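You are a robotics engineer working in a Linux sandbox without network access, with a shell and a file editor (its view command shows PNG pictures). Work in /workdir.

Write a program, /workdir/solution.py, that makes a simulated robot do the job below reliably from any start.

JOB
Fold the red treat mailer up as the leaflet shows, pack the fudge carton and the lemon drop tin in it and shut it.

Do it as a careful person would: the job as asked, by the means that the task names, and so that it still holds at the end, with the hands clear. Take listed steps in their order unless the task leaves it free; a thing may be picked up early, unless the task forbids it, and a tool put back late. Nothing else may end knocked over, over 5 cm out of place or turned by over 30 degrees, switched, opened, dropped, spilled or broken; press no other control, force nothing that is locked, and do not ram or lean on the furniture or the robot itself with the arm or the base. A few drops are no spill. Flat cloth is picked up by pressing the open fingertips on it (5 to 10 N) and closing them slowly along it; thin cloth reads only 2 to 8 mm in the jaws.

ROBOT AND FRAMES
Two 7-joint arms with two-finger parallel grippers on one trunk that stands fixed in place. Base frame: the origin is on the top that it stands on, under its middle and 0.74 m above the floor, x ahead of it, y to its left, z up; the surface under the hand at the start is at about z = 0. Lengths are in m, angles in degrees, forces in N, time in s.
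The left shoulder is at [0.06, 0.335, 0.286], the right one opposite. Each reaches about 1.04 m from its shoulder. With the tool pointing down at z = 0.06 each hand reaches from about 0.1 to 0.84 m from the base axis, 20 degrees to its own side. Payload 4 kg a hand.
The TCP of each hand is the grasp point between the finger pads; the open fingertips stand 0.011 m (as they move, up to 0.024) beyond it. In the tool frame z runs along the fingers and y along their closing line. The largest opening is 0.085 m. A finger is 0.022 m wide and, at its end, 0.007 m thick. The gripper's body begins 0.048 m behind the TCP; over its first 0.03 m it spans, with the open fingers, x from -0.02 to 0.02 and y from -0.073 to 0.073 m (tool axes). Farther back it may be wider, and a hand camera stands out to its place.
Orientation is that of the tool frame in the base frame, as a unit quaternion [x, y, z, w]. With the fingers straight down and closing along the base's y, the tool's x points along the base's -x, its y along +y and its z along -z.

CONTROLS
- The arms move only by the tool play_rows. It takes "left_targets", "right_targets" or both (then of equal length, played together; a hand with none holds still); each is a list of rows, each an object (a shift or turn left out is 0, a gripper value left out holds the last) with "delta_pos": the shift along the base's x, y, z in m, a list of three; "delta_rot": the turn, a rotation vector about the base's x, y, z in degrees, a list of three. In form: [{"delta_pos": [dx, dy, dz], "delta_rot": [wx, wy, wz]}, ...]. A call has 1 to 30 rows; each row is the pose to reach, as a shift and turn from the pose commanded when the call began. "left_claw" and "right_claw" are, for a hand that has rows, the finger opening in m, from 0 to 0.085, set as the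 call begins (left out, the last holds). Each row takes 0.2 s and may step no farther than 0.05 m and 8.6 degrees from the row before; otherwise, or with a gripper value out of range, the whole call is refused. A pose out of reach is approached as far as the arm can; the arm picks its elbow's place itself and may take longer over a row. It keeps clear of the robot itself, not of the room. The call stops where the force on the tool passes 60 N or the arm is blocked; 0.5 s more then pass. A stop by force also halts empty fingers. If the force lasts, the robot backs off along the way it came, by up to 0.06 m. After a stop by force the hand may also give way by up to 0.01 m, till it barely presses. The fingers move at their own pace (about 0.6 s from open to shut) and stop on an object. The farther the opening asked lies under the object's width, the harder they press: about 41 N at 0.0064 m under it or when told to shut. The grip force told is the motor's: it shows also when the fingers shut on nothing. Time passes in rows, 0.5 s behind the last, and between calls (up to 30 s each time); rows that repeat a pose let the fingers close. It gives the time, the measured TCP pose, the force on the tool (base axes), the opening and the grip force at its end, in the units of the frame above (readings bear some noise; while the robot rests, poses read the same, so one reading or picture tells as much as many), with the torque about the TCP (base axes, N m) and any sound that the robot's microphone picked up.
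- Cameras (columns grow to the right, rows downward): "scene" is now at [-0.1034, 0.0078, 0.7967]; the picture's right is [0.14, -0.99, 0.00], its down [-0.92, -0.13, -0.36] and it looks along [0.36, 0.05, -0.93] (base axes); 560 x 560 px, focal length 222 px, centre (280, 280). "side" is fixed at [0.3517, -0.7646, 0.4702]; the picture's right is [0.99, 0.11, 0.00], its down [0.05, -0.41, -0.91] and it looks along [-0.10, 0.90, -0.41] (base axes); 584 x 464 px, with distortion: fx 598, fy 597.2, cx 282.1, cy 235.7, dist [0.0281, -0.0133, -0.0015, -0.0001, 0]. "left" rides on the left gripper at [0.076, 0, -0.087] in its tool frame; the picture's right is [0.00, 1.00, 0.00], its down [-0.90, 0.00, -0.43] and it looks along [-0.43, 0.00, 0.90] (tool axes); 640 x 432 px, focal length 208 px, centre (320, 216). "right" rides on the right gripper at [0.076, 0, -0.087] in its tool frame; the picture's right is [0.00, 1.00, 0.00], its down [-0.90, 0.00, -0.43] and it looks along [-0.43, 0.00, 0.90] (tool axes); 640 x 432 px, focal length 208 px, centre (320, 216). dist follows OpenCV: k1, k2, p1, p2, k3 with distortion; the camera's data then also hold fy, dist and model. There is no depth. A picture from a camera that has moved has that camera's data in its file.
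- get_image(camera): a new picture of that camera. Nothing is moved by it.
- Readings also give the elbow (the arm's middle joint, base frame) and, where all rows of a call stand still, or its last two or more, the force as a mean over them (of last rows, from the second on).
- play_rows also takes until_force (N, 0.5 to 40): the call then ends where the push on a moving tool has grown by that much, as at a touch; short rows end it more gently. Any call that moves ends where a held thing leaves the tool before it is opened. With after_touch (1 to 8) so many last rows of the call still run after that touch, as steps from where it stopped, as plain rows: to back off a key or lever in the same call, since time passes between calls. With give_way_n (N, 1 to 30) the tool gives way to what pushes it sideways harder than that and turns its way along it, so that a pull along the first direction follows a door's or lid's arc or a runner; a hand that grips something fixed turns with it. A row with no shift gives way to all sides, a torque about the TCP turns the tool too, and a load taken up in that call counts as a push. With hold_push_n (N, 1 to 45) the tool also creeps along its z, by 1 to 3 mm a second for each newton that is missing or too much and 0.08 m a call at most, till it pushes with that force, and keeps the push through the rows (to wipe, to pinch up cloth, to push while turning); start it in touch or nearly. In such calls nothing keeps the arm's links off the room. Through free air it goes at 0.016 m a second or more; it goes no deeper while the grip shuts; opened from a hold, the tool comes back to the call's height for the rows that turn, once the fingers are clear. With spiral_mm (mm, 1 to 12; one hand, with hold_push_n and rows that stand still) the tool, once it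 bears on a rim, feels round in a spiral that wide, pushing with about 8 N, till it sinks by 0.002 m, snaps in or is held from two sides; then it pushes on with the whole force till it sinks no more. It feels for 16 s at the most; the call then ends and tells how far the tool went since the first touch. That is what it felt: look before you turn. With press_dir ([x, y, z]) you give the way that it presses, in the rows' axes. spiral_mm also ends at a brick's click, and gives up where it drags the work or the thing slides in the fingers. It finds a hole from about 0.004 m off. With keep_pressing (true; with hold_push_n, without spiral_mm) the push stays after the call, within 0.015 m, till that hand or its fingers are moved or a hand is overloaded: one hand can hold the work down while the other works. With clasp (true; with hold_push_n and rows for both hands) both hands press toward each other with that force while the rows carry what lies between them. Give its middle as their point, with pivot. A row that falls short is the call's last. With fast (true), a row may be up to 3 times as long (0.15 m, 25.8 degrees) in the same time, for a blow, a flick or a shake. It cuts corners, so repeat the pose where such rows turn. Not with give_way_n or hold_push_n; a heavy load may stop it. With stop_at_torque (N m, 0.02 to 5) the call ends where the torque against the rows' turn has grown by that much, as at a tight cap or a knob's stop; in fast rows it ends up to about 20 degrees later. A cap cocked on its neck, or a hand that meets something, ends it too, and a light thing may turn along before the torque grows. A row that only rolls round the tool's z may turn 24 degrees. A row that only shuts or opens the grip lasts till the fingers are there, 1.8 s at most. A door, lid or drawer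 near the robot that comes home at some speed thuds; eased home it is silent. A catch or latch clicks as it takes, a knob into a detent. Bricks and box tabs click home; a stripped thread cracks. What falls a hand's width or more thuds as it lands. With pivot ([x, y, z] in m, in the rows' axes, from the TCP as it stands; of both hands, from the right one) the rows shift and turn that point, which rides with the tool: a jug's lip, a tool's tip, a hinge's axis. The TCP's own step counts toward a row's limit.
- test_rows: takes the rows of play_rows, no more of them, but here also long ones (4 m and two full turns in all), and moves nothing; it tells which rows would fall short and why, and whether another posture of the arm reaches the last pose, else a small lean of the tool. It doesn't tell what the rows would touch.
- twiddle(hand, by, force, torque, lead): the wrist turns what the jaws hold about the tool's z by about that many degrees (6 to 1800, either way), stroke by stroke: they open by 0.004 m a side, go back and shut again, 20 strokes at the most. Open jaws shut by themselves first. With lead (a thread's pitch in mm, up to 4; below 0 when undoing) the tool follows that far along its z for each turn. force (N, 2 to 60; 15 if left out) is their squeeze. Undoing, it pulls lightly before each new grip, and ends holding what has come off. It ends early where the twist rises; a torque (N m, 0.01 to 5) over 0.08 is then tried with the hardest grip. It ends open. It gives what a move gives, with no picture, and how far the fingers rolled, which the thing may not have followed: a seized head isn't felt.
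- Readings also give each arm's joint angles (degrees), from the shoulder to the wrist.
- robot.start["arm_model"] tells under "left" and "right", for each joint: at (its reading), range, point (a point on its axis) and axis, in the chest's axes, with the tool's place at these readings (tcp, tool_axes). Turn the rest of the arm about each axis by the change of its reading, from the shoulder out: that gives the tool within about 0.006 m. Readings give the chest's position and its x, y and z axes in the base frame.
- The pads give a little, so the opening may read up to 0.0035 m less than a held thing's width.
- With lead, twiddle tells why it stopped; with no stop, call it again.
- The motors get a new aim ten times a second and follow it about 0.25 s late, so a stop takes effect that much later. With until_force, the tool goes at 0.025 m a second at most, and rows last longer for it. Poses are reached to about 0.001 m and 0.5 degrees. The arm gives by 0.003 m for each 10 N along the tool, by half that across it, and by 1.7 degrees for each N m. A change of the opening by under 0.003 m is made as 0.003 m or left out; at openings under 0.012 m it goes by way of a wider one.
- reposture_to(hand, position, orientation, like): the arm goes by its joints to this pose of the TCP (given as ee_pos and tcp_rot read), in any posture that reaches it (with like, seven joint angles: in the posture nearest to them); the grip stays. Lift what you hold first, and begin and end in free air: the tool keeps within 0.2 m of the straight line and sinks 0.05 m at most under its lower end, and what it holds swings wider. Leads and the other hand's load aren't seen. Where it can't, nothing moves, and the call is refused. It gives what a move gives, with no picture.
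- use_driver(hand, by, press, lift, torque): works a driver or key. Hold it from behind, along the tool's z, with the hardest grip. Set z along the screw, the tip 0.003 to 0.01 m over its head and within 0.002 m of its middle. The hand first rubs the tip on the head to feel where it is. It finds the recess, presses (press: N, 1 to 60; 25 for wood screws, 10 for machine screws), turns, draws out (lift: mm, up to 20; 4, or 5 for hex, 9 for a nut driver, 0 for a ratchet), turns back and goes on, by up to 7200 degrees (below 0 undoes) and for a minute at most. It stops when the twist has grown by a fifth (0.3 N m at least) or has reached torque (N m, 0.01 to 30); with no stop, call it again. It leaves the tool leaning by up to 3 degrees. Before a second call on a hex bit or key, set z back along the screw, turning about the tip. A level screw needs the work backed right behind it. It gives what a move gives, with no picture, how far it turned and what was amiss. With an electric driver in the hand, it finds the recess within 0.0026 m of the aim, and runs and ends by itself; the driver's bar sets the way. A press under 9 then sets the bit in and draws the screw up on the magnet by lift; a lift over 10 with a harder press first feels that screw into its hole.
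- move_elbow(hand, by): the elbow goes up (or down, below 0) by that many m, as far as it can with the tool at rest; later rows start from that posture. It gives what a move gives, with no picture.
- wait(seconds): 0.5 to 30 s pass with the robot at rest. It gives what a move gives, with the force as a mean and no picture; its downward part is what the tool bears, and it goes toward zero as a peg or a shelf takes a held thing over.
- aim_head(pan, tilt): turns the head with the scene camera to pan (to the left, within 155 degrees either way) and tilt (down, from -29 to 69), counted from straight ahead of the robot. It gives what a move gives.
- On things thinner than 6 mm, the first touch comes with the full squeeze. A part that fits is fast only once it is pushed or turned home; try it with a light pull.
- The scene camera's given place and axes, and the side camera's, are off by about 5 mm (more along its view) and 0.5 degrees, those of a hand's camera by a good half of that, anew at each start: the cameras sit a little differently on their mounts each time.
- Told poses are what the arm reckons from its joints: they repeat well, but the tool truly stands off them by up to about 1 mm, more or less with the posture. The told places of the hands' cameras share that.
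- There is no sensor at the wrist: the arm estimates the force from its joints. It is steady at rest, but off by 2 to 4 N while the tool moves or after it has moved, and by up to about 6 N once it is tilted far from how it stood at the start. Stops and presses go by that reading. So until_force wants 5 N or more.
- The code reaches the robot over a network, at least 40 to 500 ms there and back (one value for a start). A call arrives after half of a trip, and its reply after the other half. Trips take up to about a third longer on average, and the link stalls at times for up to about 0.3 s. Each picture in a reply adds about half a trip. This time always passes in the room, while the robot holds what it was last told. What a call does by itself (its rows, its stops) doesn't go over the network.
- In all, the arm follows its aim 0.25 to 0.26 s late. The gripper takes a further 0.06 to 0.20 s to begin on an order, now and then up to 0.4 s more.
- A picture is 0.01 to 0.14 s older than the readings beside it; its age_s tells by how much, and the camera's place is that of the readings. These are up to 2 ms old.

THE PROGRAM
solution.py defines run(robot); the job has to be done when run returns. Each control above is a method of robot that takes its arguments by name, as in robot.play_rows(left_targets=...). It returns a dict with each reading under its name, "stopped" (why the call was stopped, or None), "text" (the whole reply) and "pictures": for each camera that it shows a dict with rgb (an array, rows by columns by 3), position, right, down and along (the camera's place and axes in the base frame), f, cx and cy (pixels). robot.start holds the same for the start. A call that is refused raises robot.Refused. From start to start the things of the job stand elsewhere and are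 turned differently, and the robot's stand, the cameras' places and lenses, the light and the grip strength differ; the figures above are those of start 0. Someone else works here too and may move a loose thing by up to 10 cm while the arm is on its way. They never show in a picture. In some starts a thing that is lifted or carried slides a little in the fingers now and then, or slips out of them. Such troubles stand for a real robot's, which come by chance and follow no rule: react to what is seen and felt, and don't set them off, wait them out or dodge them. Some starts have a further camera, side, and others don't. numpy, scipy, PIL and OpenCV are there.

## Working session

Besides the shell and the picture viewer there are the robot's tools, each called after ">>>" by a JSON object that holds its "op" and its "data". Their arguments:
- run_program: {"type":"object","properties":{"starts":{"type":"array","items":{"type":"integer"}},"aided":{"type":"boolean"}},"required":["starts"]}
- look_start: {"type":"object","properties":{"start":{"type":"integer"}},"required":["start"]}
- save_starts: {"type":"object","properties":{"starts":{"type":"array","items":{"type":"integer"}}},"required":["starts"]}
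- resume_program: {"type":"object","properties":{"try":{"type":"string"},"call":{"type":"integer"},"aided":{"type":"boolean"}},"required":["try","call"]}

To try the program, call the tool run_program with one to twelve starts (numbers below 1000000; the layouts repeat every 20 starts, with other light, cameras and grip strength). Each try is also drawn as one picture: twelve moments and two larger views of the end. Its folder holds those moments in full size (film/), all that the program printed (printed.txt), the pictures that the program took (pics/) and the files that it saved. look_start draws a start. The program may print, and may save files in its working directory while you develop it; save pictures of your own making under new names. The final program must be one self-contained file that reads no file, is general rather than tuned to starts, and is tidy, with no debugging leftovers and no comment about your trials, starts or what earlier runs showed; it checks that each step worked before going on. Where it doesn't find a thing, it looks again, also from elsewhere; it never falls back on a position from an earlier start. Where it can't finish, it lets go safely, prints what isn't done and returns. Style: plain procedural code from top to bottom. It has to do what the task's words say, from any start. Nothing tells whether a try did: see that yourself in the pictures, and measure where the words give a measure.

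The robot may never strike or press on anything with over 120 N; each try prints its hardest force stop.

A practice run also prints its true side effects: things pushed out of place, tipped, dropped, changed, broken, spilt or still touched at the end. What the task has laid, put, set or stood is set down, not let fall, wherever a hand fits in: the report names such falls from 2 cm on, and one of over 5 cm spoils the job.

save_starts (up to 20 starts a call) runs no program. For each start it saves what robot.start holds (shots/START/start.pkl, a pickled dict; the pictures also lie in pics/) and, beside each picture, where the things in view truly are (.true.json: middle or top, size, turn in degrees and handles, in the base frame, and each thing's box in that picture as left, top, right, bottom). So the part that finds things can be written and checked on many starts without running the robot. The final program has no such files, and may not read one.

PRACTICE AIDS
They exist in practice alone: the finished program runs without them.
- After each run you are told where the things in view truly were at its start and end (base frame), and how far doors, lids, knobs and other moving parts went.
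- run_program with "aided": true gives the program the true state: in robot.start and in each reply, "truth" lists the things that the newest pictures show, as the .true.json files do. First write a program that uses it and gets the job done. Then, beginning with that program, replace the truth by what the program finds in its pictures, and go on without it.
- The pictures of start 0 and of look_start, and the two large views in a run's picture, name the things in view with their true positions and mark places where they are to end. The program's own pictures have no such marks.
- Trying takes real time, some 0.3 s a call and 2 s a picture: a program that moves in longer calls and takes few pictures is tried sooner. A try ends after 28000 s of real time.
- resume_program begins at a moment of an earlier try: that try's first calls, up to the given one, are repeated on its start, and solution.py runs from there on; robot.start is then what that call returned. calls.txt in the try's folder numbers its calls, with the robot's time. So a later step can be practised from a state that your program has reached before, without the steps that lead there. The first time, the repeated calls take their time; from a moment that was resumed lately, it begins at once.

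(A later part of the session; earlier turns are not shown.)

```bash
cd /workdir && ls && ls dev && wc -l dev/*.py && cat mk.sh
```

```text
__pycache__
all.png
dev
mk.sh
pics
runs
shots
solution.py
start0
summ.py
t.py
t2.py
v.png
v1.png
curled.pkl
curled2.pkl
dbg.py
e1.py
e2.py
e3.py
ears.pkl
g.py
lib.py
lid.pkl
mock.py
mont.py
ortho.py
p0_core.py
p1_arm.py
p2_place.py
p3_fold.py
roll1.pkl
sides.pkl
sim.py
top.py
walls.pkl
   45 dev/dbg.py
   31 dev/e1.py
   20 dev/e2.py
   11 dev/e3.py
   13 dev/g.py
   72 dev/lib.py
  200 dev/mock.py
   17 dev/mont.py
   29 dev/ortho.py
  177 dev/p0_core.py
   32 dev/p1_arm.py
   95 dev/p2_place.py
  317 dev/p3_fold.py
   19 dev/sim.py
   13 dev/top.py
 1091 total
#!/bin/bash
# usage: mk.sh 'body of run'   -> solution.py (dev build)
cd /workdir; (cat dev/p[0-9]_*.py dev/dbg.py; python3 - "$1" <<'P'
import sys,textwrap
print("\ndef run(robot):\n    begin(robot)\n    try:\n"+textwrap.indent(sys.argv[1],' '*8)+"\n    except GiveUp as e:\n        LOOK['GIVEUP']=('side','scene'); note('GIVEUP', str(e))")
P
) > solution.py; python3 -m py_compile solution.py
```

```bash
cd /workdir && cat dev/p0_core.py dev/p1_arm.py dev/p2_place.py
```

```text
import re

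import numpy as np
import cv2
from scipy.optimize import least_squares
from scipy.spatial.transform import Rotation

# ---------------------------------------------------------------- moving the hands
# A hand pose is [x, y, z, turn, lean_x, lean_y] in the base frame: the TCP, the compass direction of the
# camera side of the hand, and how far the wrist leans toward +x and +y.

HANDS = ("left", "right")
TURN_FROM = {"left": -225.0, "right": -135.0}   # the wrist's travel spans a full turn from here
FINGERS_DOWN = Rotation.from_euler("x", 180, degrees=True)
CARD = 3.1

state = {}


class GiveUp(Exception):
    """A step could not be brought about."""


def unit(angle):
    return np.array([np.cos(np.radians(angle)), np.sin(np.radians(angle))])


def turned(points, angle):
    c, s = unit(angle)
    return np.asarray(points, float) @ np.array([[c, s], [-s, c]])


def wrap(angle):
    return (angle + 180.0) % 360.0 - 180.0


def orientation(pose):
    lean = Rotation.from_rotvec([-pose[5], pose[4], 0.0], degrees=True)
    return lean * Rotation.from_euler("z", pose[3], degrees=True) * FINGERS_DOWN


def tip_length(opening):
    """How far the fingertips stand beyond the TCP."""
    return np.sqrt(57.5 ** 2 - (opening / 2 - 5.7) ** 2) - 33.2


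def pose_from(position, rot, near):
    """The pose with this position and orientation whose turn lies nearest to 'near'."""
    tail = rot.apply([0, 0, -1.0])
    lean = tail[:2] / max(np.hypot(*tail[:2]), 1e-9) * np.degrees(np.arccos(np.clip(tail[2], -1, 1)))
    side = (Rotation.from_rotvec([lean[1], -lean[0], 0.0], degrees=True) * rot).apply([1.0, 0, 0])
    return np.r_[position, near + wrap(np.degrees(np.arctan2(side[1], side[0])) - near), lean]


def measured(hand):
    reading = state["reading"]
    roll = reading[hand + "_joint angles"][6] * (-1 if hand == "left" else 1)
    return pose_from(1000 * np.array(reading[hand + "_ee_pos"]), Rotation.from_quat(reading[hand + "_tcp_rot"]),
                     state["pose"][hand][3] if hand in state["pose"] else roll)


def force(hand):
    return np.array(state["reading"][hand + "_force"], float)


def opening(hand):
    return 1000 * state["reading"][hand + "_gripper_width"]


def at(hand, tip, turn, lean=(0, 0), jaws=0.0, nose=(0, 0), frame=None):
    """Pose that puts the fingertips' middle, or the point 'nose' (tool x, y) beside it, at 'tip' of a frame."""
    x, y, yaw = state["box"] if frame is None else frame
    pose = np.zeros(6)
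    pose[3] = TURN_FROM[hand] + (turn + yaw - TURN_FROM[hand]) % 360
    pose[4:] = turned(lean, yaw)
    pose[:3] = np.r_[turned(tip[:2], yaw) + (x, y), tip[2]] - orientation(pose).apply([*nose, tip_length(jaws)])
    return pose


def raised(pose, by):
    return pose + np.array([0, 0, by, 0, 0, 0])


def in_rows(start, way, speed, count=None):
    """Even steps along the waypoints: 'speed' mm a second at the most, and within a row's turn."""
    knots = np.array([start, *way])
    steps = np.diff(knots, axis=0)
    spin = np.hypot(steps[:, 4], steps[:, 5]) + np.abs(steps[:, 3])
    length = np.maximum(np.linalg.norm(steps[:, :3], axis=1) / (0.2 * speed), spin / 8.2)
    if count is None:
        cuts = np.maximum(np.ceil(length - 1e-6), 1).astype(int)
        return [a + step * (i + 1) / n for a, step, n in zip(knots, steps, cuts) for i in range(n)]
    along = np.r_[0, np.cumsum(length + 1e-6)]
    return [np.array([np.interp(t, along, column) for column in knots.T])
            for t in np.linspace(0, along[-1], count + 1)[1:]]


def play(rows, jaws, carrying=False, **options):
    """Play the hands' rows, 30 to a call; False if the robot stopped them."""
    claws = {hand + "_claw": float(width) / 1000 for hand, width in jaws.items() if width is not None}
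    while any(rows.values()):
        targets = {}
        for hand, poses in rows.items():
            start = state["pose"][hand]
            back = orientation(start).inv()
            targets[hand + "_targets"] = [
                {"delta_pos": ((pose[:3] - start[:3]) / 1000).tolist(),
                 "delta_rot": (orientation(pose) * back).as_rotvec(degrees=True).tolist()} for pose in poses[:30]]
            state["pose"][hand] = poses[:30][-1]
        state["reading"] = state["robot"].play_rows(**targets, **claws, **options)
        stopped, claws = state["reading"]["stopped"], {}
        state["clicks"] = state.get("clicks", 0) + ("click" in state["reading"]["text"])
        if not stopped:
            rows = {hand: poses[30:] for hand, poses in rows.items()}
            continue
        # A stop leaves both hands where they stand, without any push.
        wanted, state["pose"] = state["pose"], {hand: measured(hand) for hand in HANDS}
        if carrying or "left the tool" not in stopped:
            return False
        # The robot takes card that both fingers only touched for a load: go on from where it stopped.
        row = re.search(r"row (\d+)", stopped)
        row = min(int(row.group(1)) if row else 30, len(poses[:30])) - 1
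        rest = {hand: rows[hand][row:] if hand in rows else [wanted[hand]] * len(poses[row:]) for hand in HANDS}
        count = max(len(in_rows(state["pose"][hand], rest[hand][:1], 150.0)) for hand in HANDS)
        rows = {hand: in_rows(state["pose"][hand], rest[hand][:1], 150.0, count) + rest[hand][1:] for hand in HANDS}
    return True


def go(hand, way, speed=200.0, jaws=None, pause=0.0, **options):
    """Move one hand along waypoints, then stay there for 'pause' seconds."""
    rows = in_rows(state["pose"][hand], way, speed)
    done = play({hand: rows + rows[-1:] * int(round(pause / 0.2))}, {hand: jaws}, **options)
    if not done and "until_force" not in options:
        raise GiveUp("the %s hand was stopped: %s" % (hand, state["reading"]["stopped"]))
    return done


def fly(ways, speed=220.0, jaws=None):
    """Move one or both hands along waypoints that end in free air, and make sure they got there."""
    rows = {hand: in_rows(state["pose"][hand], way, speed) for hand, way in ways.items()}
    count = max(len(poses) for poses in rows.values())
    if not play({hand: poses + poses[-1:] * (count - len(poses)) for hand, poses in rows.items()}, jaws or {}):
        raise GiveUp("a hand was stopped on its way: %s" % state["reading"]["stopped"])
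    for hand, way in ways.items():
        for attempt in range(3):
            off = measured(hand) - way[-1]
            if np.linalg.norm(off[:3]) < 2.0 and np.abs(off[3:]).max() < 1.5:
                break
            if attempt == 2:
                raise GiveUp("the %s hand does not get to its place" % hand)
            state["pose"][hand] = measured(hand)
            go(hand, way[-1:], 100.0)


def set_jaws(hand, width, pause=0.4):
    go(hand, [state["pose"][hand]], jaws=width, pause=pause)


def over(hand, pose, height):
    """Waypoints up to a height, across, and down to the pose."""
    here = state["pose"][hand]
    up, across = raised(here, max(height - here[2], 0)), raised(pose, max(height - pose[2], 0))
    return [up, across, pose]


def press(hand, pose, newtons=25.0):
    """Lower the fingertips onto the card at this pose until the arm's give bears on it with about that force."""
    before = force(hand)[2]
    depth = 1.5 + 0.3 * newtons
    go(hand, [raised(pose, 3), pose, raised(pose, -depth)], 60.0)
    for attempt in range(3):
        missing = newtons - (force(hand)[2] - before)
        if missing < 0.25 * newtons:
            return depth
        depth += min(0.3 * missing, 4.0)
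        go(hand, [raised(pose, -depth)], 30.0)
    raise GiveUp("the %s hand finds nothing to press on" % hand)
# ---------------------------------------------------------------- keeping the elbows in

def arm_at(hand, joints):
    """TCP, tool orientation and elbow for these joint angles, from the robot's own arm model."""
    model, start = state["arms"][hand], state["reading"]
    rot, shift, elbow = Rotation.from_matrix(np.array(start["chest axes"]).T), np.array(start["chest position"]), None
    for index, (angle, zero, point, axis) in enumerate(zip(joints, model["at"], model["point"], model["axis"])):
        place = rot.apply(point) + shift
        if index == 3:
            elbow = place
        rot = rot * Rotation.from_rotvec(np.array(axis) * (angle - zero), degrees=True)
        shift = place - rot.apply(point)
    tool = rot * Rotation.from_matrix(np.array(model["tool_axes"]).T)
    return 1000 * (rot.apply(model["tcp"]) + shift), tool, 1000 * elbow


def set_elbow(hand, out, pose=None):
    """Swing the elbow until it stands 'out' mm from the robot's middle, and the hand through free air to a pose."""
    pose = state["pose"][hand] = state["pose"][hand] if pose is None else pose
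    goal = orientation(pose)

    def misses(joints):
        tcp, tool, elbow = arm_at(hand, joints)
        return np.r_[tcp - pose[:3], 300 * (tool * goal.inv()).as_rotvec(),
                     0.1 * (elbow[1] - (out if hand == "left" else -out))]
    low, high = np.array(state["arms"][hand]["range"]).T + [[4.0], [-4.0]]
    low[[1, 5]] = 5.0
    fits = [least_squares(misses, (60, 25, 60, 115, -40, 60, roll), bounds=(low, high), max_nfev=25)
            for roll in (-90, 90)]
    joints = min(fits, key=lambda fit: fit.cost).x
    state["reading"] = state["robot"].reposture_to(hand=hand, position=(pose[:3] / 1000).tolist(),
                                                   orientation=goal.as_quat().tolist(), like=joints.tolist())

# ---------------------------------------------------------------- bringing the flat blank into place

WALLS_POSE = np.array([285.0, -105.0, 0.0])     # lid to the left: front and back wall face the two arms
SIDES_POSE = np.array([410.0, 0.0, 90.0])      # lid ahead: the two side walls face the two arms
TURNING_SPOT = np.array([282.0, 8.0])           # the blank can make a full turn about here
BLANK_MIDDLE = np.array([0.0, 39.0])            # middle of the smallest circle round the blank
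ROBOT_FEET = np.array([[35.0, 0.0], [60.0, 330.0], [60.0, -330.0]])
SHOULDERS = {"left": np.array([60.0, 335.0, 286.0]), "right": np.array([60.0, -335.0, 286.0])}
# Pairs of inside corners of the blank's outline: a fingertip in each, and it cannot get away.
CAGES = [np.array(pair) for side in (1.0, -1.0) for pair in (
    [(137 * side, 53), (-137 * side, -53)], [(82 * side, 202), (-137 * side, -53)])]


def room_for(hand, poses):
    """Least margin to the robot's feet, the elbow's fold and the wrist's stops, up to the first pose without any."""
    margins = []
    for pose in poses:
        parts = pose[:3] + orientation(pose).apply([(0, 0, -60), (0, 55, -60), (0, -55, -60), (85, 0, -100),
                                                    (-25, 0, -100), (0, 0, -310)])
        margin = min(np.linalg.norm(parts[:5, None, :2] - ROBOT_FEET, axis=2).min() - 62,
                     np.linalg.norm(parts[5] - SHOULDERS[hand]) - 258, 150 - abs(pose[3] - TURN_FROM[hand] - 180))
        if margin < 0:
            break
        margins.append(margin)
    return np.array(margins)


def blank_way(start):
    """Poses of the blank on its way: to the turning spot, round, and on to where the walls are folded."""
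    start = np.r_[start[:2], wrap(start[2])]
    knots = [start]
    if abs(start[2]) > 12:
        knots += [np.r_[TURNING_SPOT - turned(BLANK_MIDDLE, yaw), yaw]
                  for yaw in np.linspace(start[2], 0, int(abs(start[2]) / 6) + 2)]
    knots.append(WALLS_POSE)
    way = [start]
    for a, b in zip(knots, knots[1:]):
        count = int(max(np.linalg.norm(b[:2] - a[:2]) / 22, abs(b[2] - a[2]) / 6)) + 1
        way += [a + (b - a) * (i + 1) / count for i in range(count)]
    return way


def nook_pose(hand, grip, box, gap=0.0, z=0.0):
    """Shut fingers leaning into an inside corner of the blank, 'gap' clear of both its edges."""
    corner, quarter, lean = grip
    out = np.sign(corner)
    nose = -np.round([out @ unit(quarter), out @ unit(quarter - 90)]) * (11, 7)
    pose = at(hand, (*(corner + out * (gap + 0.5)), z), quarter, -out * lean, nose=nose, frame=box)
    pose[3] = quarter + box[2]
    return pose


def best_cage(way):
    """The pair of corners, and the hands' turns in them, that takes the blank farthest along its way."""
    options = []
    for pair in CAGES + [pair[::-1] for pair in CAGES]:
        across = np.degrees(np.arctan2(*(pair[0] - pair[1])[::-1]))
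        usable = way[:np.argmin([abs(wrap(box[2] + across - 90)) < 82 for box in way] + [False])]
        if len(usable) < 2:
            continue
        best = {}
        for hand, corner in zip(HANDS, pair):
            scores = []
            first = int(round((TURN_FROM[hand] - way[0][2]) / 90)) * 90
            for lean, cost in (((9, 9), 0), ((18, 1), 100), ((1, 18), 100)):
                for quarter in range(first, first + 361, 90):
                    grip = corner, quarter, lean
                    margins = room_for(hand, (nook_pose(hand, grip, box) for box in usable))
                    scores.append((len(margins), np.minimum(margins, 60).sum() / max(len(margins), 1) - cost, grip))
            best[hand] = max(scores, key=lambda score: score[:2])
        options.append((min(best[hand][0] for hand in HANDS), sum(best[hand][1] for hand in HANDS),
                        {hand: best[hand][2] for hand in HANDS}))
    reach, _, grips = max(options, key=lambda option: option[:2], default=(0, 0, None))
    if reach < 2:
        raise GiveUp("the hands cannot get at the blank's corners")
    return way[:reach], grips


def shove_blank():
    """Cage the blank between two fingertips on the table and take it as far along its way as they can."""
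    way, grips = best_cage(blank_way(state["box"]))

    def both(box, gap, z):
        return {hand: nook_pose(hand, grips[hand], box, gap, z) for hand in HANDS}
    fly({hand: over(hand, pose, 90) for hand, pose in both(way[0], 10, 15).items()}, jaws=dict.fromkeys(HANDS, 0))
    note("cage", len(way), str({h: (*g[0].astype(int).tolist(), *g[1:]) for h, g in grips.items()}), way[-1])
    steps = [both(way[0], 10, z) for z in (7, 1, -1.2)] + [both(way[0], gap, -1.2) for gap in (6, 2, 2)]
    steps += [both(box, 2, -1.2) for box in way[1:]] + [both(way[-1], gap, -1.2) for gap in (2, 1, 0.5, 0.5, 4, 6)]
    steps += [both(way[-1], 6, z) for z in (10, 50)]
    if not play({hand: [step[hand] for step in steps] for hand in HANDS}, {}):
        raise GiveUp("the blank does not slide: %s" % state["reading"]["stopped"])
    state["box"] = way[-1]
    note("shoved", err())
    fly({hand: [pose] for hand, pose in both(way[-1], 6, 70).items()})
```

```bash
cd /workdir && cat dev/p3_fold.py dev/dbg.py && tail -20 solution.py
```

```text
# ---------------------------------------------------------------- folding

def flap_pose(hand, hinge, out, corner, lean, turn):
    """Shut fingers behind a flap, their leading corner at (outward, up) from the flap's hinge."""
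    nose = -11.0 if abs(wrap(turn - out)) < 90 else 11.0
    return at(hand, np.r_[hinge + corner[0] * unit(out), corner[1]], turn, lean * unit(out), nose=(nose, 0))


def hold_pose(hand, spot, turn, lean, jaws=85.0):
    """Spread fingertips on the flat card, the hand leaning toward its camera side."""
    return at(hand, (*spot, CARD), turn, lean * unit(turn), jaws=jaws, nose=(11 * np.sign(lean), 0))


def behind_flap(hand, hinge, out, length, angle, overlap, lean, turn):
    """Pose in which the fingers bear a flap at this angle, reaching 'overlap' past its free edge."""
    edge = length * unit(angle) + CARD / 2 * unit(angle - 90) + (0, CARD / 2)
    return flap_pose(hand, hinge, out, edge - overlap * unit(max(angle, 90 - lean)), lean, turn)


def peel(hand, hinge, out, length, turn):
    """Lift a flat flap by friction: a steady push on its cut edge while the fingertips rise along its arc."""
    inward = np.r_[-unit(out + state["box"][2]), 0.0]

    def pose(outward, up, lean=0.0):
        return flap_pose(hand, hinge, out, (outward, up), lean, turn)

    def lift(push, level, lean):
        fly({hand: [raised(state["pose"][hand], 2), pose(length + 12, 26), pose(length + 10, 6)]}, 120.0)
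        go(hand, [pose(length + 8, level)], 30.0)
        arc = [pose(length * unit(angle)[0] - 1, level + length * unit(angle)[1], lean * angle / 30)
               for angle in (0,) * 9 + (1, 3, 7, 12, 18, 24, 30)]
        play({hand: arc}, {}, hold_push_n=push, press_dir=inward.tolist())
        state["pose"][hand] = measured(hand)
        note("lift", err(hand), (measured(hand) - arc[-1])[:3] @ inward)
        return -force(hand) @ inward > push / 2

    for push in (14, 16, 18):
        if lift(push, -0.3, 0):
            break
    # The crease now keeps the flap ajar: take its edge again, higher up on the fingers.
    lift(9, 0.5, 22)


def swing_up(hand, hinge, out, length, turn, to, pause):
    """Carry a peeled flap to an angle and hold it there for the crease to set."""
    way = [behind_flap(hand, hinge, out, length, angle, 11, 25, turn) for angle in np.linspace(45, to, int(to / 10))]
    go(hand, way, 50.0, pause=pause)
    note("swung", hand, force(hand))
    return way[::-1]


def fold_front_wall():
    hinge = np.array([50.0, -51.4])
    hold = hold_pose("left", (25, 10), 90, 25)
    fly({"left": over("left", raised(hold, 20), 60),
         "right": over("right", flap_pose("right", hinge, -90, (70, 20), 0, -90), 110)},
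        jaws={"left": 85, "right": 0})
    press("left", hold, 34)
    peel("right", hinge, -90, 58, -90)
    back = swing_up("right", hinge, -90, 58, -90, 151, 12.0)
    fly({"right": back[1:9:2] + [flap_pose("right", hinge, -90, (45, 60), 20, -90)]}, 120.0)
    note("front wall")


def fold_back_wall():
    # Raise the tuck flap to serve as a handle.
    hinge = np.array([45.0, 209.1])
    hold = hold_pose("right", (20, 165), -90, 30)
    fly({"left": [raised(state["pose"]["left"], 60), flap_pose("left", hinge, 90, (64, 70), 0, 90),
                  flap_pose("left", hinge, 90, (64, 20), 0, 90)]}, jaws={"left": 0})
    fly({"right": over("right", raised(hold, 20), 110)}, jaws={"right": 85})
    press("right", hold, 34)
    peel("left", hinge, 90, 52, 90)
    back = swing_up("left", hinge, 90, 52, 90, 105, 0.4)
    fly({"left": back[1:6:2] + [flap_pose("left", hinge, 90, (50, 70), 10, 90)]}, 120.0)
    note("tuck")
    hold = hold_pose("right", (36, 5), -90, 30)
    fly({"right": over("right", raised(hold, 20), 65)})
    press("right", hold, 30)
    fly({"left": [at("left", (-30, 222, 66), 0, jaws=0), at("left", (-30, 222, 20), 0)]}, jaws={"left": 85})
    go("left", [at("left", (-30, 209.1, 20), 0)], 40.0, jaws=0, pause=0.8)
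    note("gripped", opening("left"))

    # Draw lid and back wall upright by it.
    def drawn(angle):
        crease = np.array([51.4, CARD / 2]) + np.interp(angle, [0, 30], [157.7, 157.0]) * unit(angle)
        tilt = np.interp(angle, [0, 45, 96], [90, 94, 103])
        y, z = crease + 18.5 * unit(tilt)
        return at("left", (-30, y, z), 0, (0, 90 - tilt))
    go("left", [drawn(a) for a in np.linspace(0, 96, 15)], 110.0, pause=2.0)
    note("drawn", force("left"), force("right"))
    go("left", [drawn(a) for a in np.linspace(90, 56, 6)], 150.0)
    set_jaws("left", 85)
    side = hold_pose("right", (193, 0), 0, 0, jaws=70)
    fly({"left": [raised(state["pose"]["left"], 60), at("left", (55, 250, 220), 90, (0, 20))],
         "right": over("right", raised(side, 20), 110)}, jaws={"right": 70})
    note("let go")

    # Push the wall on from behind, past upright, so that it springs back to nearly upright.
    press("right", side, 28)
    hinge = np.array([60.0, 51.4])
    fly({"left": [flap_pose("left", hinge, 90, (190, 90), 40, 90), flap_pose("left", hinge, 90, (125, 30), 54, 90)]},
        jaws={"left": 0})
    way = [behind_flap("left", hinge, 90, 58, a, 11, np.interp(a, [80, 137], [54, 35]), 90)
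           for a in np.linspace(45, 146, 12)]
    go("left", way, 70.0, pause=12.0)
    note("swung", force("left"))
    fly({"left": way[-3:3:-2] + [flap_pose("left", hinge, 90, (95, 70), 45, 90)]}, 120.0)
    note("back wall")


def hand_at(side):
    """The hand that belongs to that end of the box (+1 or -1 along its x)."""
    return HANDS[side < 0]


def wall_grip(side, box=None, z=30.0, y=-51.4, tilt=0.0):
    """That end's hand on the front wall; with a tilt it raises the box's other end off the table."""
    x, z = turned((-38.0, z), -tilt) + (93.0, 0.0)
    return at(hand_at(side), (x * side, y, z), 90 - 90 * side, ((15 + tilt) * side, 0), frame=box)


def grip_front_wall(side):
    """Take the front wall with that end's hand; the other hand then lets go of it."""
    hand, other = hand_at(side), hand_at(-side)
    fly({hand: over(hand, wall_grip(side, z=70, y=-57), 125)}, jaws={hand: 45})
    go(hand, [wall_grip(side, y=-54)], 100.0)
    go(hand, [wall_grip(side)], 30.0, jaws=0, pause=0.6)
    if opening(hand) < 1:
        raise GiveUp("the front wall is not in the fingers")
    if state.get("holder") == other:
        set_jaws(other, 30)
        fly({other: [wall_grip(-side, z=85)]})
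    state["holder"] = hand


def slide_box(side, goal):
    """That end's hand slides the box to another pose by what it holds of it."""
    hand, start = hand_at(side), state["box"]
    grip, count = state["pose"][hand], int(abs(goal[2] - start[2]) / 8) + 1
    way = []
    for box in np.linspace(start, goal, count + 1)[1:]:
        spin = box[2] - start[2]
        way.append(np.r_[box[:2] + turned(grip[:2] - start[:2], spin), grip[2], grip[3] + spin, turned(grip[4:], spin)])
    go(hand, way, 120.0)
    state["box"] = goal
    note("slid")


def ear_pose(side, end, angle, clear=0.0, z=29.0):
    """Shut fingers on the outer face of an ear that is folded by this angle; end is -1 at the front wall."""
    along, normal = unit(angle), unit(angle - 90)
    reach = np.interp(angle, [40, 100, 150], [38, 26, 36]) if end > 0 else 36
    x, y = np.array([90.0, -57.0 if end > 0 else -51.4]) + reach * along + (np.abs(normal) @ (11, 7) + 1.5 + clear) * normal
    lean = (46, np.interp(angle, [0, 70], [0, -15])) if end > 0 else (14, 3)
    return at(hand_at(side), (x * side, -y * end, z), 90 - 90 * side, (lean[0] * side, lean[1]))


def fold_ears(side):
    """Sweep each ear round, well past square, so that it springs back to about square."""
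    hand = hand_at(side)

    def outside(y, z, lean):
        return at(hand, (175 * side, y, z), 90 - 90 * side, (lean * side, 0))
    fly({hand: over(hand, outside(-20, 70, 25), 110)}, jaws={hand: 0})
    for end, approach in ((1, outside(78, 29, 38)), (-1, outside(-86, 25, 14))):
        fly({hand: [approach, ear_pose(side, end, 0, 14 if end > 0 else 26)]})
        go(hand, [ear_pose(side, end, angle) for angle in np.linspace(0, 160, 14)], 70.0, pause=3.0)
        note("ear", err(hand))
        fly({hand: [ear_pose(side, end, 130), ear_pose(side, end, 105), ear_pose(side, end, 80, 8),
                    outside(0, 25, 20)]}, 150.0)
    note("ears")


def side_pose(side, x, z, lean, aside, jaws=0.0):
    """Fingers astride a side wall, the gripping face of the outer fingertip at x, z; 'aside' clears the lid."""
    return at(hand_at(side), (x * side, -4, z), -90, (lean * side, -aside), jaws=jaws, nose=(0, -side * jaws / 2))


def tilted(pose, side, angle):
    """A holding pose after the box has been tipped up about the bottom edge of that end."""
    yaw = state["box"][2]
    edge = np.r_[state["box"][:2] + 94.0 * side * unit(yaw), 0.0]
    swing = Rotation.from_rotvec(np.r_[unit(yaw + 90), 0.0] * angle * side, degrees=True)
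    return pose_from(edge + swing.apply(pose[:3] - edge), swing * orientation(pose), pose[3])


def curl_side(side):
    """Tip the box to get the fingers under that side's flap, carry the flap up and bend it in over the ears."""
    hand, holder = hand_at(side), hand_at(-side)
    grip = state["pose"][holder]
    fly({hand: over(hand, side_pose(side, 236, 13, 27, 0), 50)}, jaws={hand: 0})
    go(holder, [tilted(grip, -side, angle) for angle in (3, 6, 9)], 40.0)
    go(hand, [side_pose(side, 208, 12, 33, 0)], 60.0)
    go(holder, [tilted(grip, -side, angle) for angle in (6, 3, 1.5, 0.5, 0)], 40.0)
    note("caught")
    way = (197, 37, 33, 0), (184, 57, 32, 0), (160, 80, 32, 3), (125, 94, 32, 10), (90, 96, 28, 16), (62, 89, 20, 20)
    go(hand, [side_pose(side, *knot) for knot in way], 80.0)
    bear_down(-side, 87)
    way = (48, 72, 8, 22), (45, 54, 0, 22), (48, 42, 0, 22), (54, 31, 0, 22), (60, 26, 0, 22)
    go(hand, [side_pose(side, *knot) for knot in way], 80.0, pause=4.0)
    note("curled", err(hand))
    fly({hand: [side_pose(side, *knot) for knot in ((47, 45, 0, 22), (50, 75, 8, 22), (75, 100, 18, 18), (130, 118, 18, 10))]}, 110.0)
    note("free")


def lid_grip(side, wall, lid, back=0.0, jaws=3.0):
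    """That end's hand on the lid's upper corner, with back wall and lid standing at these angles to the table."""
    hand, (x, y, yaw) = hand_at(side), state["box"]
    tip = np.r_[side * (72 + back * unit(36)[1]),
                (51.4, CARD / 2) + 58 * unit(wall) + (68 + back * unit(36)[0]) * unit(lid)]
    upright = at(hand, tip, 90 - 90 * side, (36 * side, 0))
    rot = Rotation.from_rotvec(np.r_[unit(yaw), 0.0] * (lid - 90), degrees=True) * orientation(upright)
    tip = np.r_[turned(tip[:2], yaw) + (x, y), tip[2]]
    return pose_from(tip - rot.apply([0, 0, tip_length(jaws)]), rot, upright[3])


def hold_lid(side, wall):
    """Take the lid's corner with that end's hand, and by it bear down on the box."""
    hand = hand_at(side)
    fly({hand: [at(hand, (165 * side, 10, 175), 90 - 90 * side, (30 * side, 0)), lid_grip(side, wall, wall + 5, 75)]},
        jaws={hand: 70})
    go(hand, [lid_grip(side, wall, wall + 5)], 100.0)
    set_jaws(hand, 0, 0.6)
    note("lid gripped", opening(hand), err(hand))


def bear_down(side, wall):
    go(hand_at(side), [raised(lid_grip(side, wall, min(wall + 7, 92)), -3)], 30.0)
    note("borne", err(hand_at(side)))


def roll_side(side):
    """Roll the inner wall over the ears and pinch it to the outer wall until its tab clicks."""
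    hand = hand_at(side)
    fly({hand: [side_pose(side, 165, 80, 42, 4, 85), side_pose(side, 155, 32, 48, 4, 85)]}, jaws={hand: 85})
    go(hand, [side_pose(side, x, z, 48, 4, 85) for x, z in ((124, 21), (114, 28), (105, 32), (95, 34))], 70.0)
    note("upright", err(hand))
    for jaws in (77, 69, 61, 54, 48, 42, 36, 30):
        lean, aside = np.interp(jaws, [12, 42, 50], [0, 38, 48]), np.interp(jaws, [12, 50], [22, 4])
        go(hand, [side_pose(side, 95.5, 34, lean, aside, jaws)], 60.0, jaws=jaws)
    note("half", opening(hand), err(hand))

    # The tab has to ride over the floor, which takes a pinch low down.
    go(hand, [side_pose(side, 95.5, 28, 9, 20, 30), side_pose(side, 95.5, 20, 0, 22, 30)], 40.0)
    note("low", opening(hand), err(hand))
    for jaws in (24, 18, 12):
        go(hand, [side_pose(side, 95.5, 20, 0, 22, jaws)], 60.0, jaws=jaws)
        note("loose", opening(hand), err(hand))
    for attempt in range(4):
        set_jaws(hand, 0)
        if opening(hand) < 10.5:
            break
        set_jaws(hand, opening(hand) + 5)
    go(hand, [side_pose(side, 94, 12, 0, 22, 9)], 20.0)
    note("down", opening(hand), err(hand), state["clicks"])


def seat_side(side):
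    """Let go of the rolled wall and press it home from above."""
    hand = hand_at(side)
    go(hand, [side_pose(side, 94.5, 17, 0, 22, 9)], 30.0, jaws=20)
    fly({hand: [side_pose(side, 90, 76, 0, 22)]}, 100.0)
    note("released", state["clicks"])
    set_jaws(hand, 0, 0.2)
    press(hand, side_pose(side, 89, 66, 0, 22), 28)
    note("pressed", err(hand), state["clicks"])
    fly({hand: [side_pose(side, 89, 80, 0, 22)]})


def let_lid_go(side, wall):
    hand = hand_at(side)
    go(hand, [lid_grip(side, wall, wall + 3)], 30.0)
    set_jaws(hand, 40)
    fly({hand: [lid_grip(side, wall, wall + 3, 70), at(hand, (180 * side, -10, 160), -90, (25 * side, 0))]})


def fold_sides():
    set_jaws("right", 8)
    set_jaws("right", 40, 0.2)
    fly({"right": [wall_grip(-1, z=85)]})
    hold_lid(-1, 77)
    bear_down(-1, 77)
    curl_side(1)
    hold_lid(1, 87)
    let_lid_go(-1, 87)
    slide_box(1, SIDES_POSE + (0, 30, 0))
    bear_down(1, 77)
    curl_side(-1)
    roll_side(-1)
    seat_side(-1)
    finish_sides()


def finish_sides():
    fly({"right": [side_pose(-1, 90, 80, 0, 22), side_pose(-1, 90, 30, 0, 22)]}, 100.0, jaws={"right": 24})
    set_jaws("right", 0)
    let_lid_go(1, 87)
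    slide_box(-1, SIDES_POSE + (0, -30, 0))
    roll_side(1)
    seat_side(1)


def aside(hand, height=260.0):
    """Where a hand waits on its own side of the box."""
    side = 1 if hand == "left" else -1
    return np.array([290.0, side * 310.0, height, side * 45.0, 0.0, 0.0])


def turn_box():
    """Bring the box round, its lid toward the robot, so that each arm faces one end of it."""
    fly({"right": over("right", aside("right"), 180), "left": [raised(state["pose"]["left"], 90)]})
    fly({"left": over("left", wall_grip(1, z=250, y=-60), 265)})
    set_elbow("left", 130)
    grip_front_wall(1)
    slide_box(1, np.array([310.0, -20.0, 70.0]))
    slide_box(1, SIDES_POSE + (0, 30, 0))
# ---- development only
SHORT = {"front wall": "fw", "back wall": "bw", "lid": "lid", "tuck flap": "tf"}
def true_now(cams=("side",)):
    seen = {}
    for c in cams:
        for t in state["robot"].get_image(camera=c).get("truth") or []:
            n = t["name"].replace("red treat mailer ", "")
            seen[SHORT.get(n, "".join(w[0] for w in n.split()) if "now" in t and " " in n else n)] = t
    return seen
def note(what, *vals):
    r = state["reading"]
    s = " ".join(str(np.round(v, 1)) if not isinstance(v, (str, bool, np.bool_)) else str(v) for v in vals)
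    if "touch" in vars(state["robot"]) or what in LOOK:
        T = true_now(LOOK.get(what, ("side",))); m = T.get("red treat mailer")
        if m:
            d = turned(1000 * np.array(m["centre"][:2]) - state["box"][:2], -state["box"][2])
            s += " | off %.1f %.1f %.1f tilt %d" % (*d, wrap(m["yaw"] - state["box"][2]), m["tilt"])
        s += " " + " ".join("%s=%.0f" % (n, t["now"]) for n, t in sorted(T.items()) if abs(t.get("now", 0)) > 1.5 and re.search(ONLY[0], n))
    if "touch" in vars(state["robot"]):
        s += "\n      touch " + " ".join("%s~%s:%.0f" % (a.replace("left_", "L").replace("right_", "R"), b, f) for (a, b), f in state["robot"].touch.items() if f > .5 and not ("pad" in a and b in ("floor", "table", "fw", "tf", "bw", "lid"))); state["robot"].touch.clear()
        if ELB[0]: s += " E " + " ".join("%s%d..%d q6>%d" % (h[0], *e) for h, e in state["robot"].elb.items() if e[0] < 999); state["robot"].elb = dict.fromkeys(HANDS, (999, -999, 999))
    elif ELB[0]:
        s += " | elb L%s R%s q7 %d %d" % (np.round(np.array(r["left_elbow"][1:]) * 100).astype(int), np.round(np.array(r["right_elbow"][1:]) * 100).astype(int), r["left_joint angles"][6], r["right_joint angles"][6])
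    print("%4.0f %s %s" % (r["time_s"], what, s.replace("\n      touch ", " || ")))
def true_box(cams=("scene",)):
    m = true_now(cams)["red treat mailer"]
    state["box"] = np.array([1000 * m["centre"][0], 1000 * m["centre"][1], m["yaw"]])
def begin(robot):
    state.update(robot=robot if "touch" in vars(robot) else trace(robot), reading=robot.start, pose={}, arms=robot.start.get("arm_model") or ARMS)
    for h in HANDS: state["pose"][h] = measured(h)
    if "touch" in vars(robot):
        for h in HANDS: state["pose"][h][3] = -180 if h == "left" else 180
LOOK = {}; ONLY = ['.']; ELB = [0]
def err(*hands):
    return " ".join("%s d%s z%.1f F%s" % (h[0].upper(), np.round((measured(h) - state["pose"][h])[:3], 1), measured(h)[2], np.round(force(h)).astype(int)) for h in hands or HANDS)
def trace(robot):
    real = robot.play_rows
    def call(**k):
        r = real(**k)
        if r["stopped"] or "sound" in r["text"].lower(): print("     >", (r["stopped"] or "")[:70], *[l[:90] for l in r["text"].split("\n") if "sound" in l.lower()])
        return r
    class Proxy:
        def __getattr__(s, n): return call if n == "play_rows" else getattr(robot, n)
    return Proxy()
ARMS = {'left': {'at': [1.15, 17.63, -34.16, 82.27, 9.88, 83.07, 144.77], 'range': [[-175.0, 175.0], [-126.0, 126.0], [-175.0, 175.0], [2.0, 145.0], [-175.0, 175.0], [-117.0, 117.0], [-175.0, 175.0]], 'point': [[0.06, 0.33, -0.1283], [0.0601, 0.3354, 0.0], [0.1239, 0.3405, 0.2005], [0.1841, 0.334, 0.4021], [0.3496, 0.2094, 0.3782], [0.4354, 0.1486, 0.3654], [0.4354, 0.1484, 0.198]], 'axis': [[0.0, 0.0, -1.0], [0.02, 0.9998, 0.0], [0.3028, -0.0061, 0.9531], [0.5516, 0.8166, -0.17], [0.8109, -0.5727, -0.1202], [0.577, 0.8168, 0.0003], [0.0006, 0.0, -1.0]], 'slides': [False, False, False, False, False, False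, False], 'tcp': [0.4355, 0.1484, 0.0559], 'tool_axes': [[-1.0, 0.0001, -0.0006], [0.0001, 1.0, 0.0], [0.0006, 0.0, -1.0]]}, 'right': {'at': [-17.6, 15.78, -50.48, 88.52, 12.21, 81.33, 146.36], 'range': [[-175.0, 175.0], [-126.0, 126.0], [-175.0, 175.0], [2.0, 145.0], [-175.0, 175.0], [-117.0, 117.0], [-175.0, 175.0]], 'point': [[0.06, -0.33, -0.1283], [0.0584, -0.3351, 0.0], [0.111, -0.3585, 0.2025], [0.1622, -0.3705, 0.4063], [0.3306, -0.251, 0.3767], [0.4177, -0.1928, 0.3611], [0.4179, -0.1923, 0.1936]], 'axis': [[0.0, 0.0, 1.0], [0.3023, 0.9532, 0.0], [-0.2592, 0.0822, -0.9623], [-0.5152, 0.831, 0.2098], [-0.8233, -0.5479, 0.1481], [-0.5539, 0.8326, 0.0007], [-0.0019, -0.0021, 1.0]], 'slides': [False, False, False, False, False, False, False], 'tcp': [0.4182, -0.192, 0.0516], 'tool_axes': [[-1.0, 0.0, -0.0019], [0.0, 1.0, 0.0021], [0.0019, 0.0021, -1.0]]}}
    return " ".join("%s d%s z%.1f F%s" % (h[0].upper(), np.round((measured(h) - state["pose"][h])[:3], 1), measured(h)[2], np.round(force(h)).astype(int)) for h in hands or HANDS)
def trace(robot):
    real = robot.play_rows
    def call(**k):
        r = real(**k)
        if r["stopped"] or "sound" in r["text"].lower(): print("     >", (r["stopped"] or "")[:70], *[l[:90] for l in r["text"].split("\n") if "sound" in l.lower()])
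        return r
    class Proxy:
        def __getattr__(s, n): return call if n == "play_rows" else getattr(robot, n)
    return Proxy()
ARMS = {'left': {'at': [1.15, 17.63, -34.16, 82.27, 9.88, 83.07, 144.77], 'range': [[-175.0, 175.0], [-126.0, 126.0], [-175.0, 175.0], [2.0, 145.0], [-175.0, 175.0], [-117.0, 117.0], [-175.0, 175.0]], 'point': [[0.06, 0.33, -0.1283], [0.0601, 0.3354, 0.0], [0.1239, 0.3405, 0.2005], [0.1841, 0.334, 0.4021], [0.3496, 0.2094, 0.3782], [0.4354, 0.1486, 0.3654], [0.4354, 0.1484, 0.198]], 'axis': [[0.0, 0.0, -1.0], [0.02, 0.9998, 0.0], [0.3028, -0.0061, 0.9531], [0.5516, 0.8166, -0.17], [0.8109, -0.5727, -0.1202], [0.577, 0.8168, 0.0003], [0.0006, 0.0, -1.0]], 'slides': [False, False, False, False, False, False, False], 'tcp': [0.4355, 0.1484, 0.0559], 'tool_axes': [[-1.0, 0.0001, -0.0006], [0.0001, 1.0, 0.0], [0.0006, 0.0, -1.0]]}, 'right': {'at': [-17.6, 15.78, -50.48, 88.52, 12.21, 81.33, 146.36], 'range': [[-175.0, 175.0], [-126.0, 126.0], [-175.0, 175.0], [2.0, 145.0], [-175.0, 175.0], [-117.0, 117.0], [-175.0, 175.0]], 'point': [[0.06, -0.33, -0.1283], [0.0584, -0.3351, 0.0], [0.111, -0.3585, 0.2025], [0.1622, -0.3705, 0.4063], [0.3306, -0.251, 0.3767], [0.4177, -0.1928, 0.3611], [0.4179, -0.1923, 0.1936]], 'axis': [[0.0, 0.0, 1.0], [0.3023, 0.9532, 0.0], [-0.2592, 0.0822, -0.9623], [-0.5152, 0.831, 0.2098], [-0.8233, -0.5479, 0.1481], [-0.5539, 0.8326, 0.0007], [-0.0019, -0.0021, 1.0]], 'slides': [False, False, False, False, False, False, False], 'tcp': [0.4182, -0.192, 0.0516], 'tool_axes': [[-1.0, 0.0, -0.0019], [0.0, 1.0, 0.0021], [0.0019, 0.0021, -1.0]]}}

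def run(robot):
    begin(robot)
    try:
        state["box"]=np.array([410.,-30,90]);ONLY[0]="^(bw|fw|lid|[rl][oiw][wt])";state["clicks"]=0
        for k in ("curled","low","loose","down","released","pressed"): LOOK[k]=("side",)
        fold_sides()
    except GiveUp as e:
        LOOK['GIVEUP']=('side','scene'); note('GIVEUP', str(e))
```

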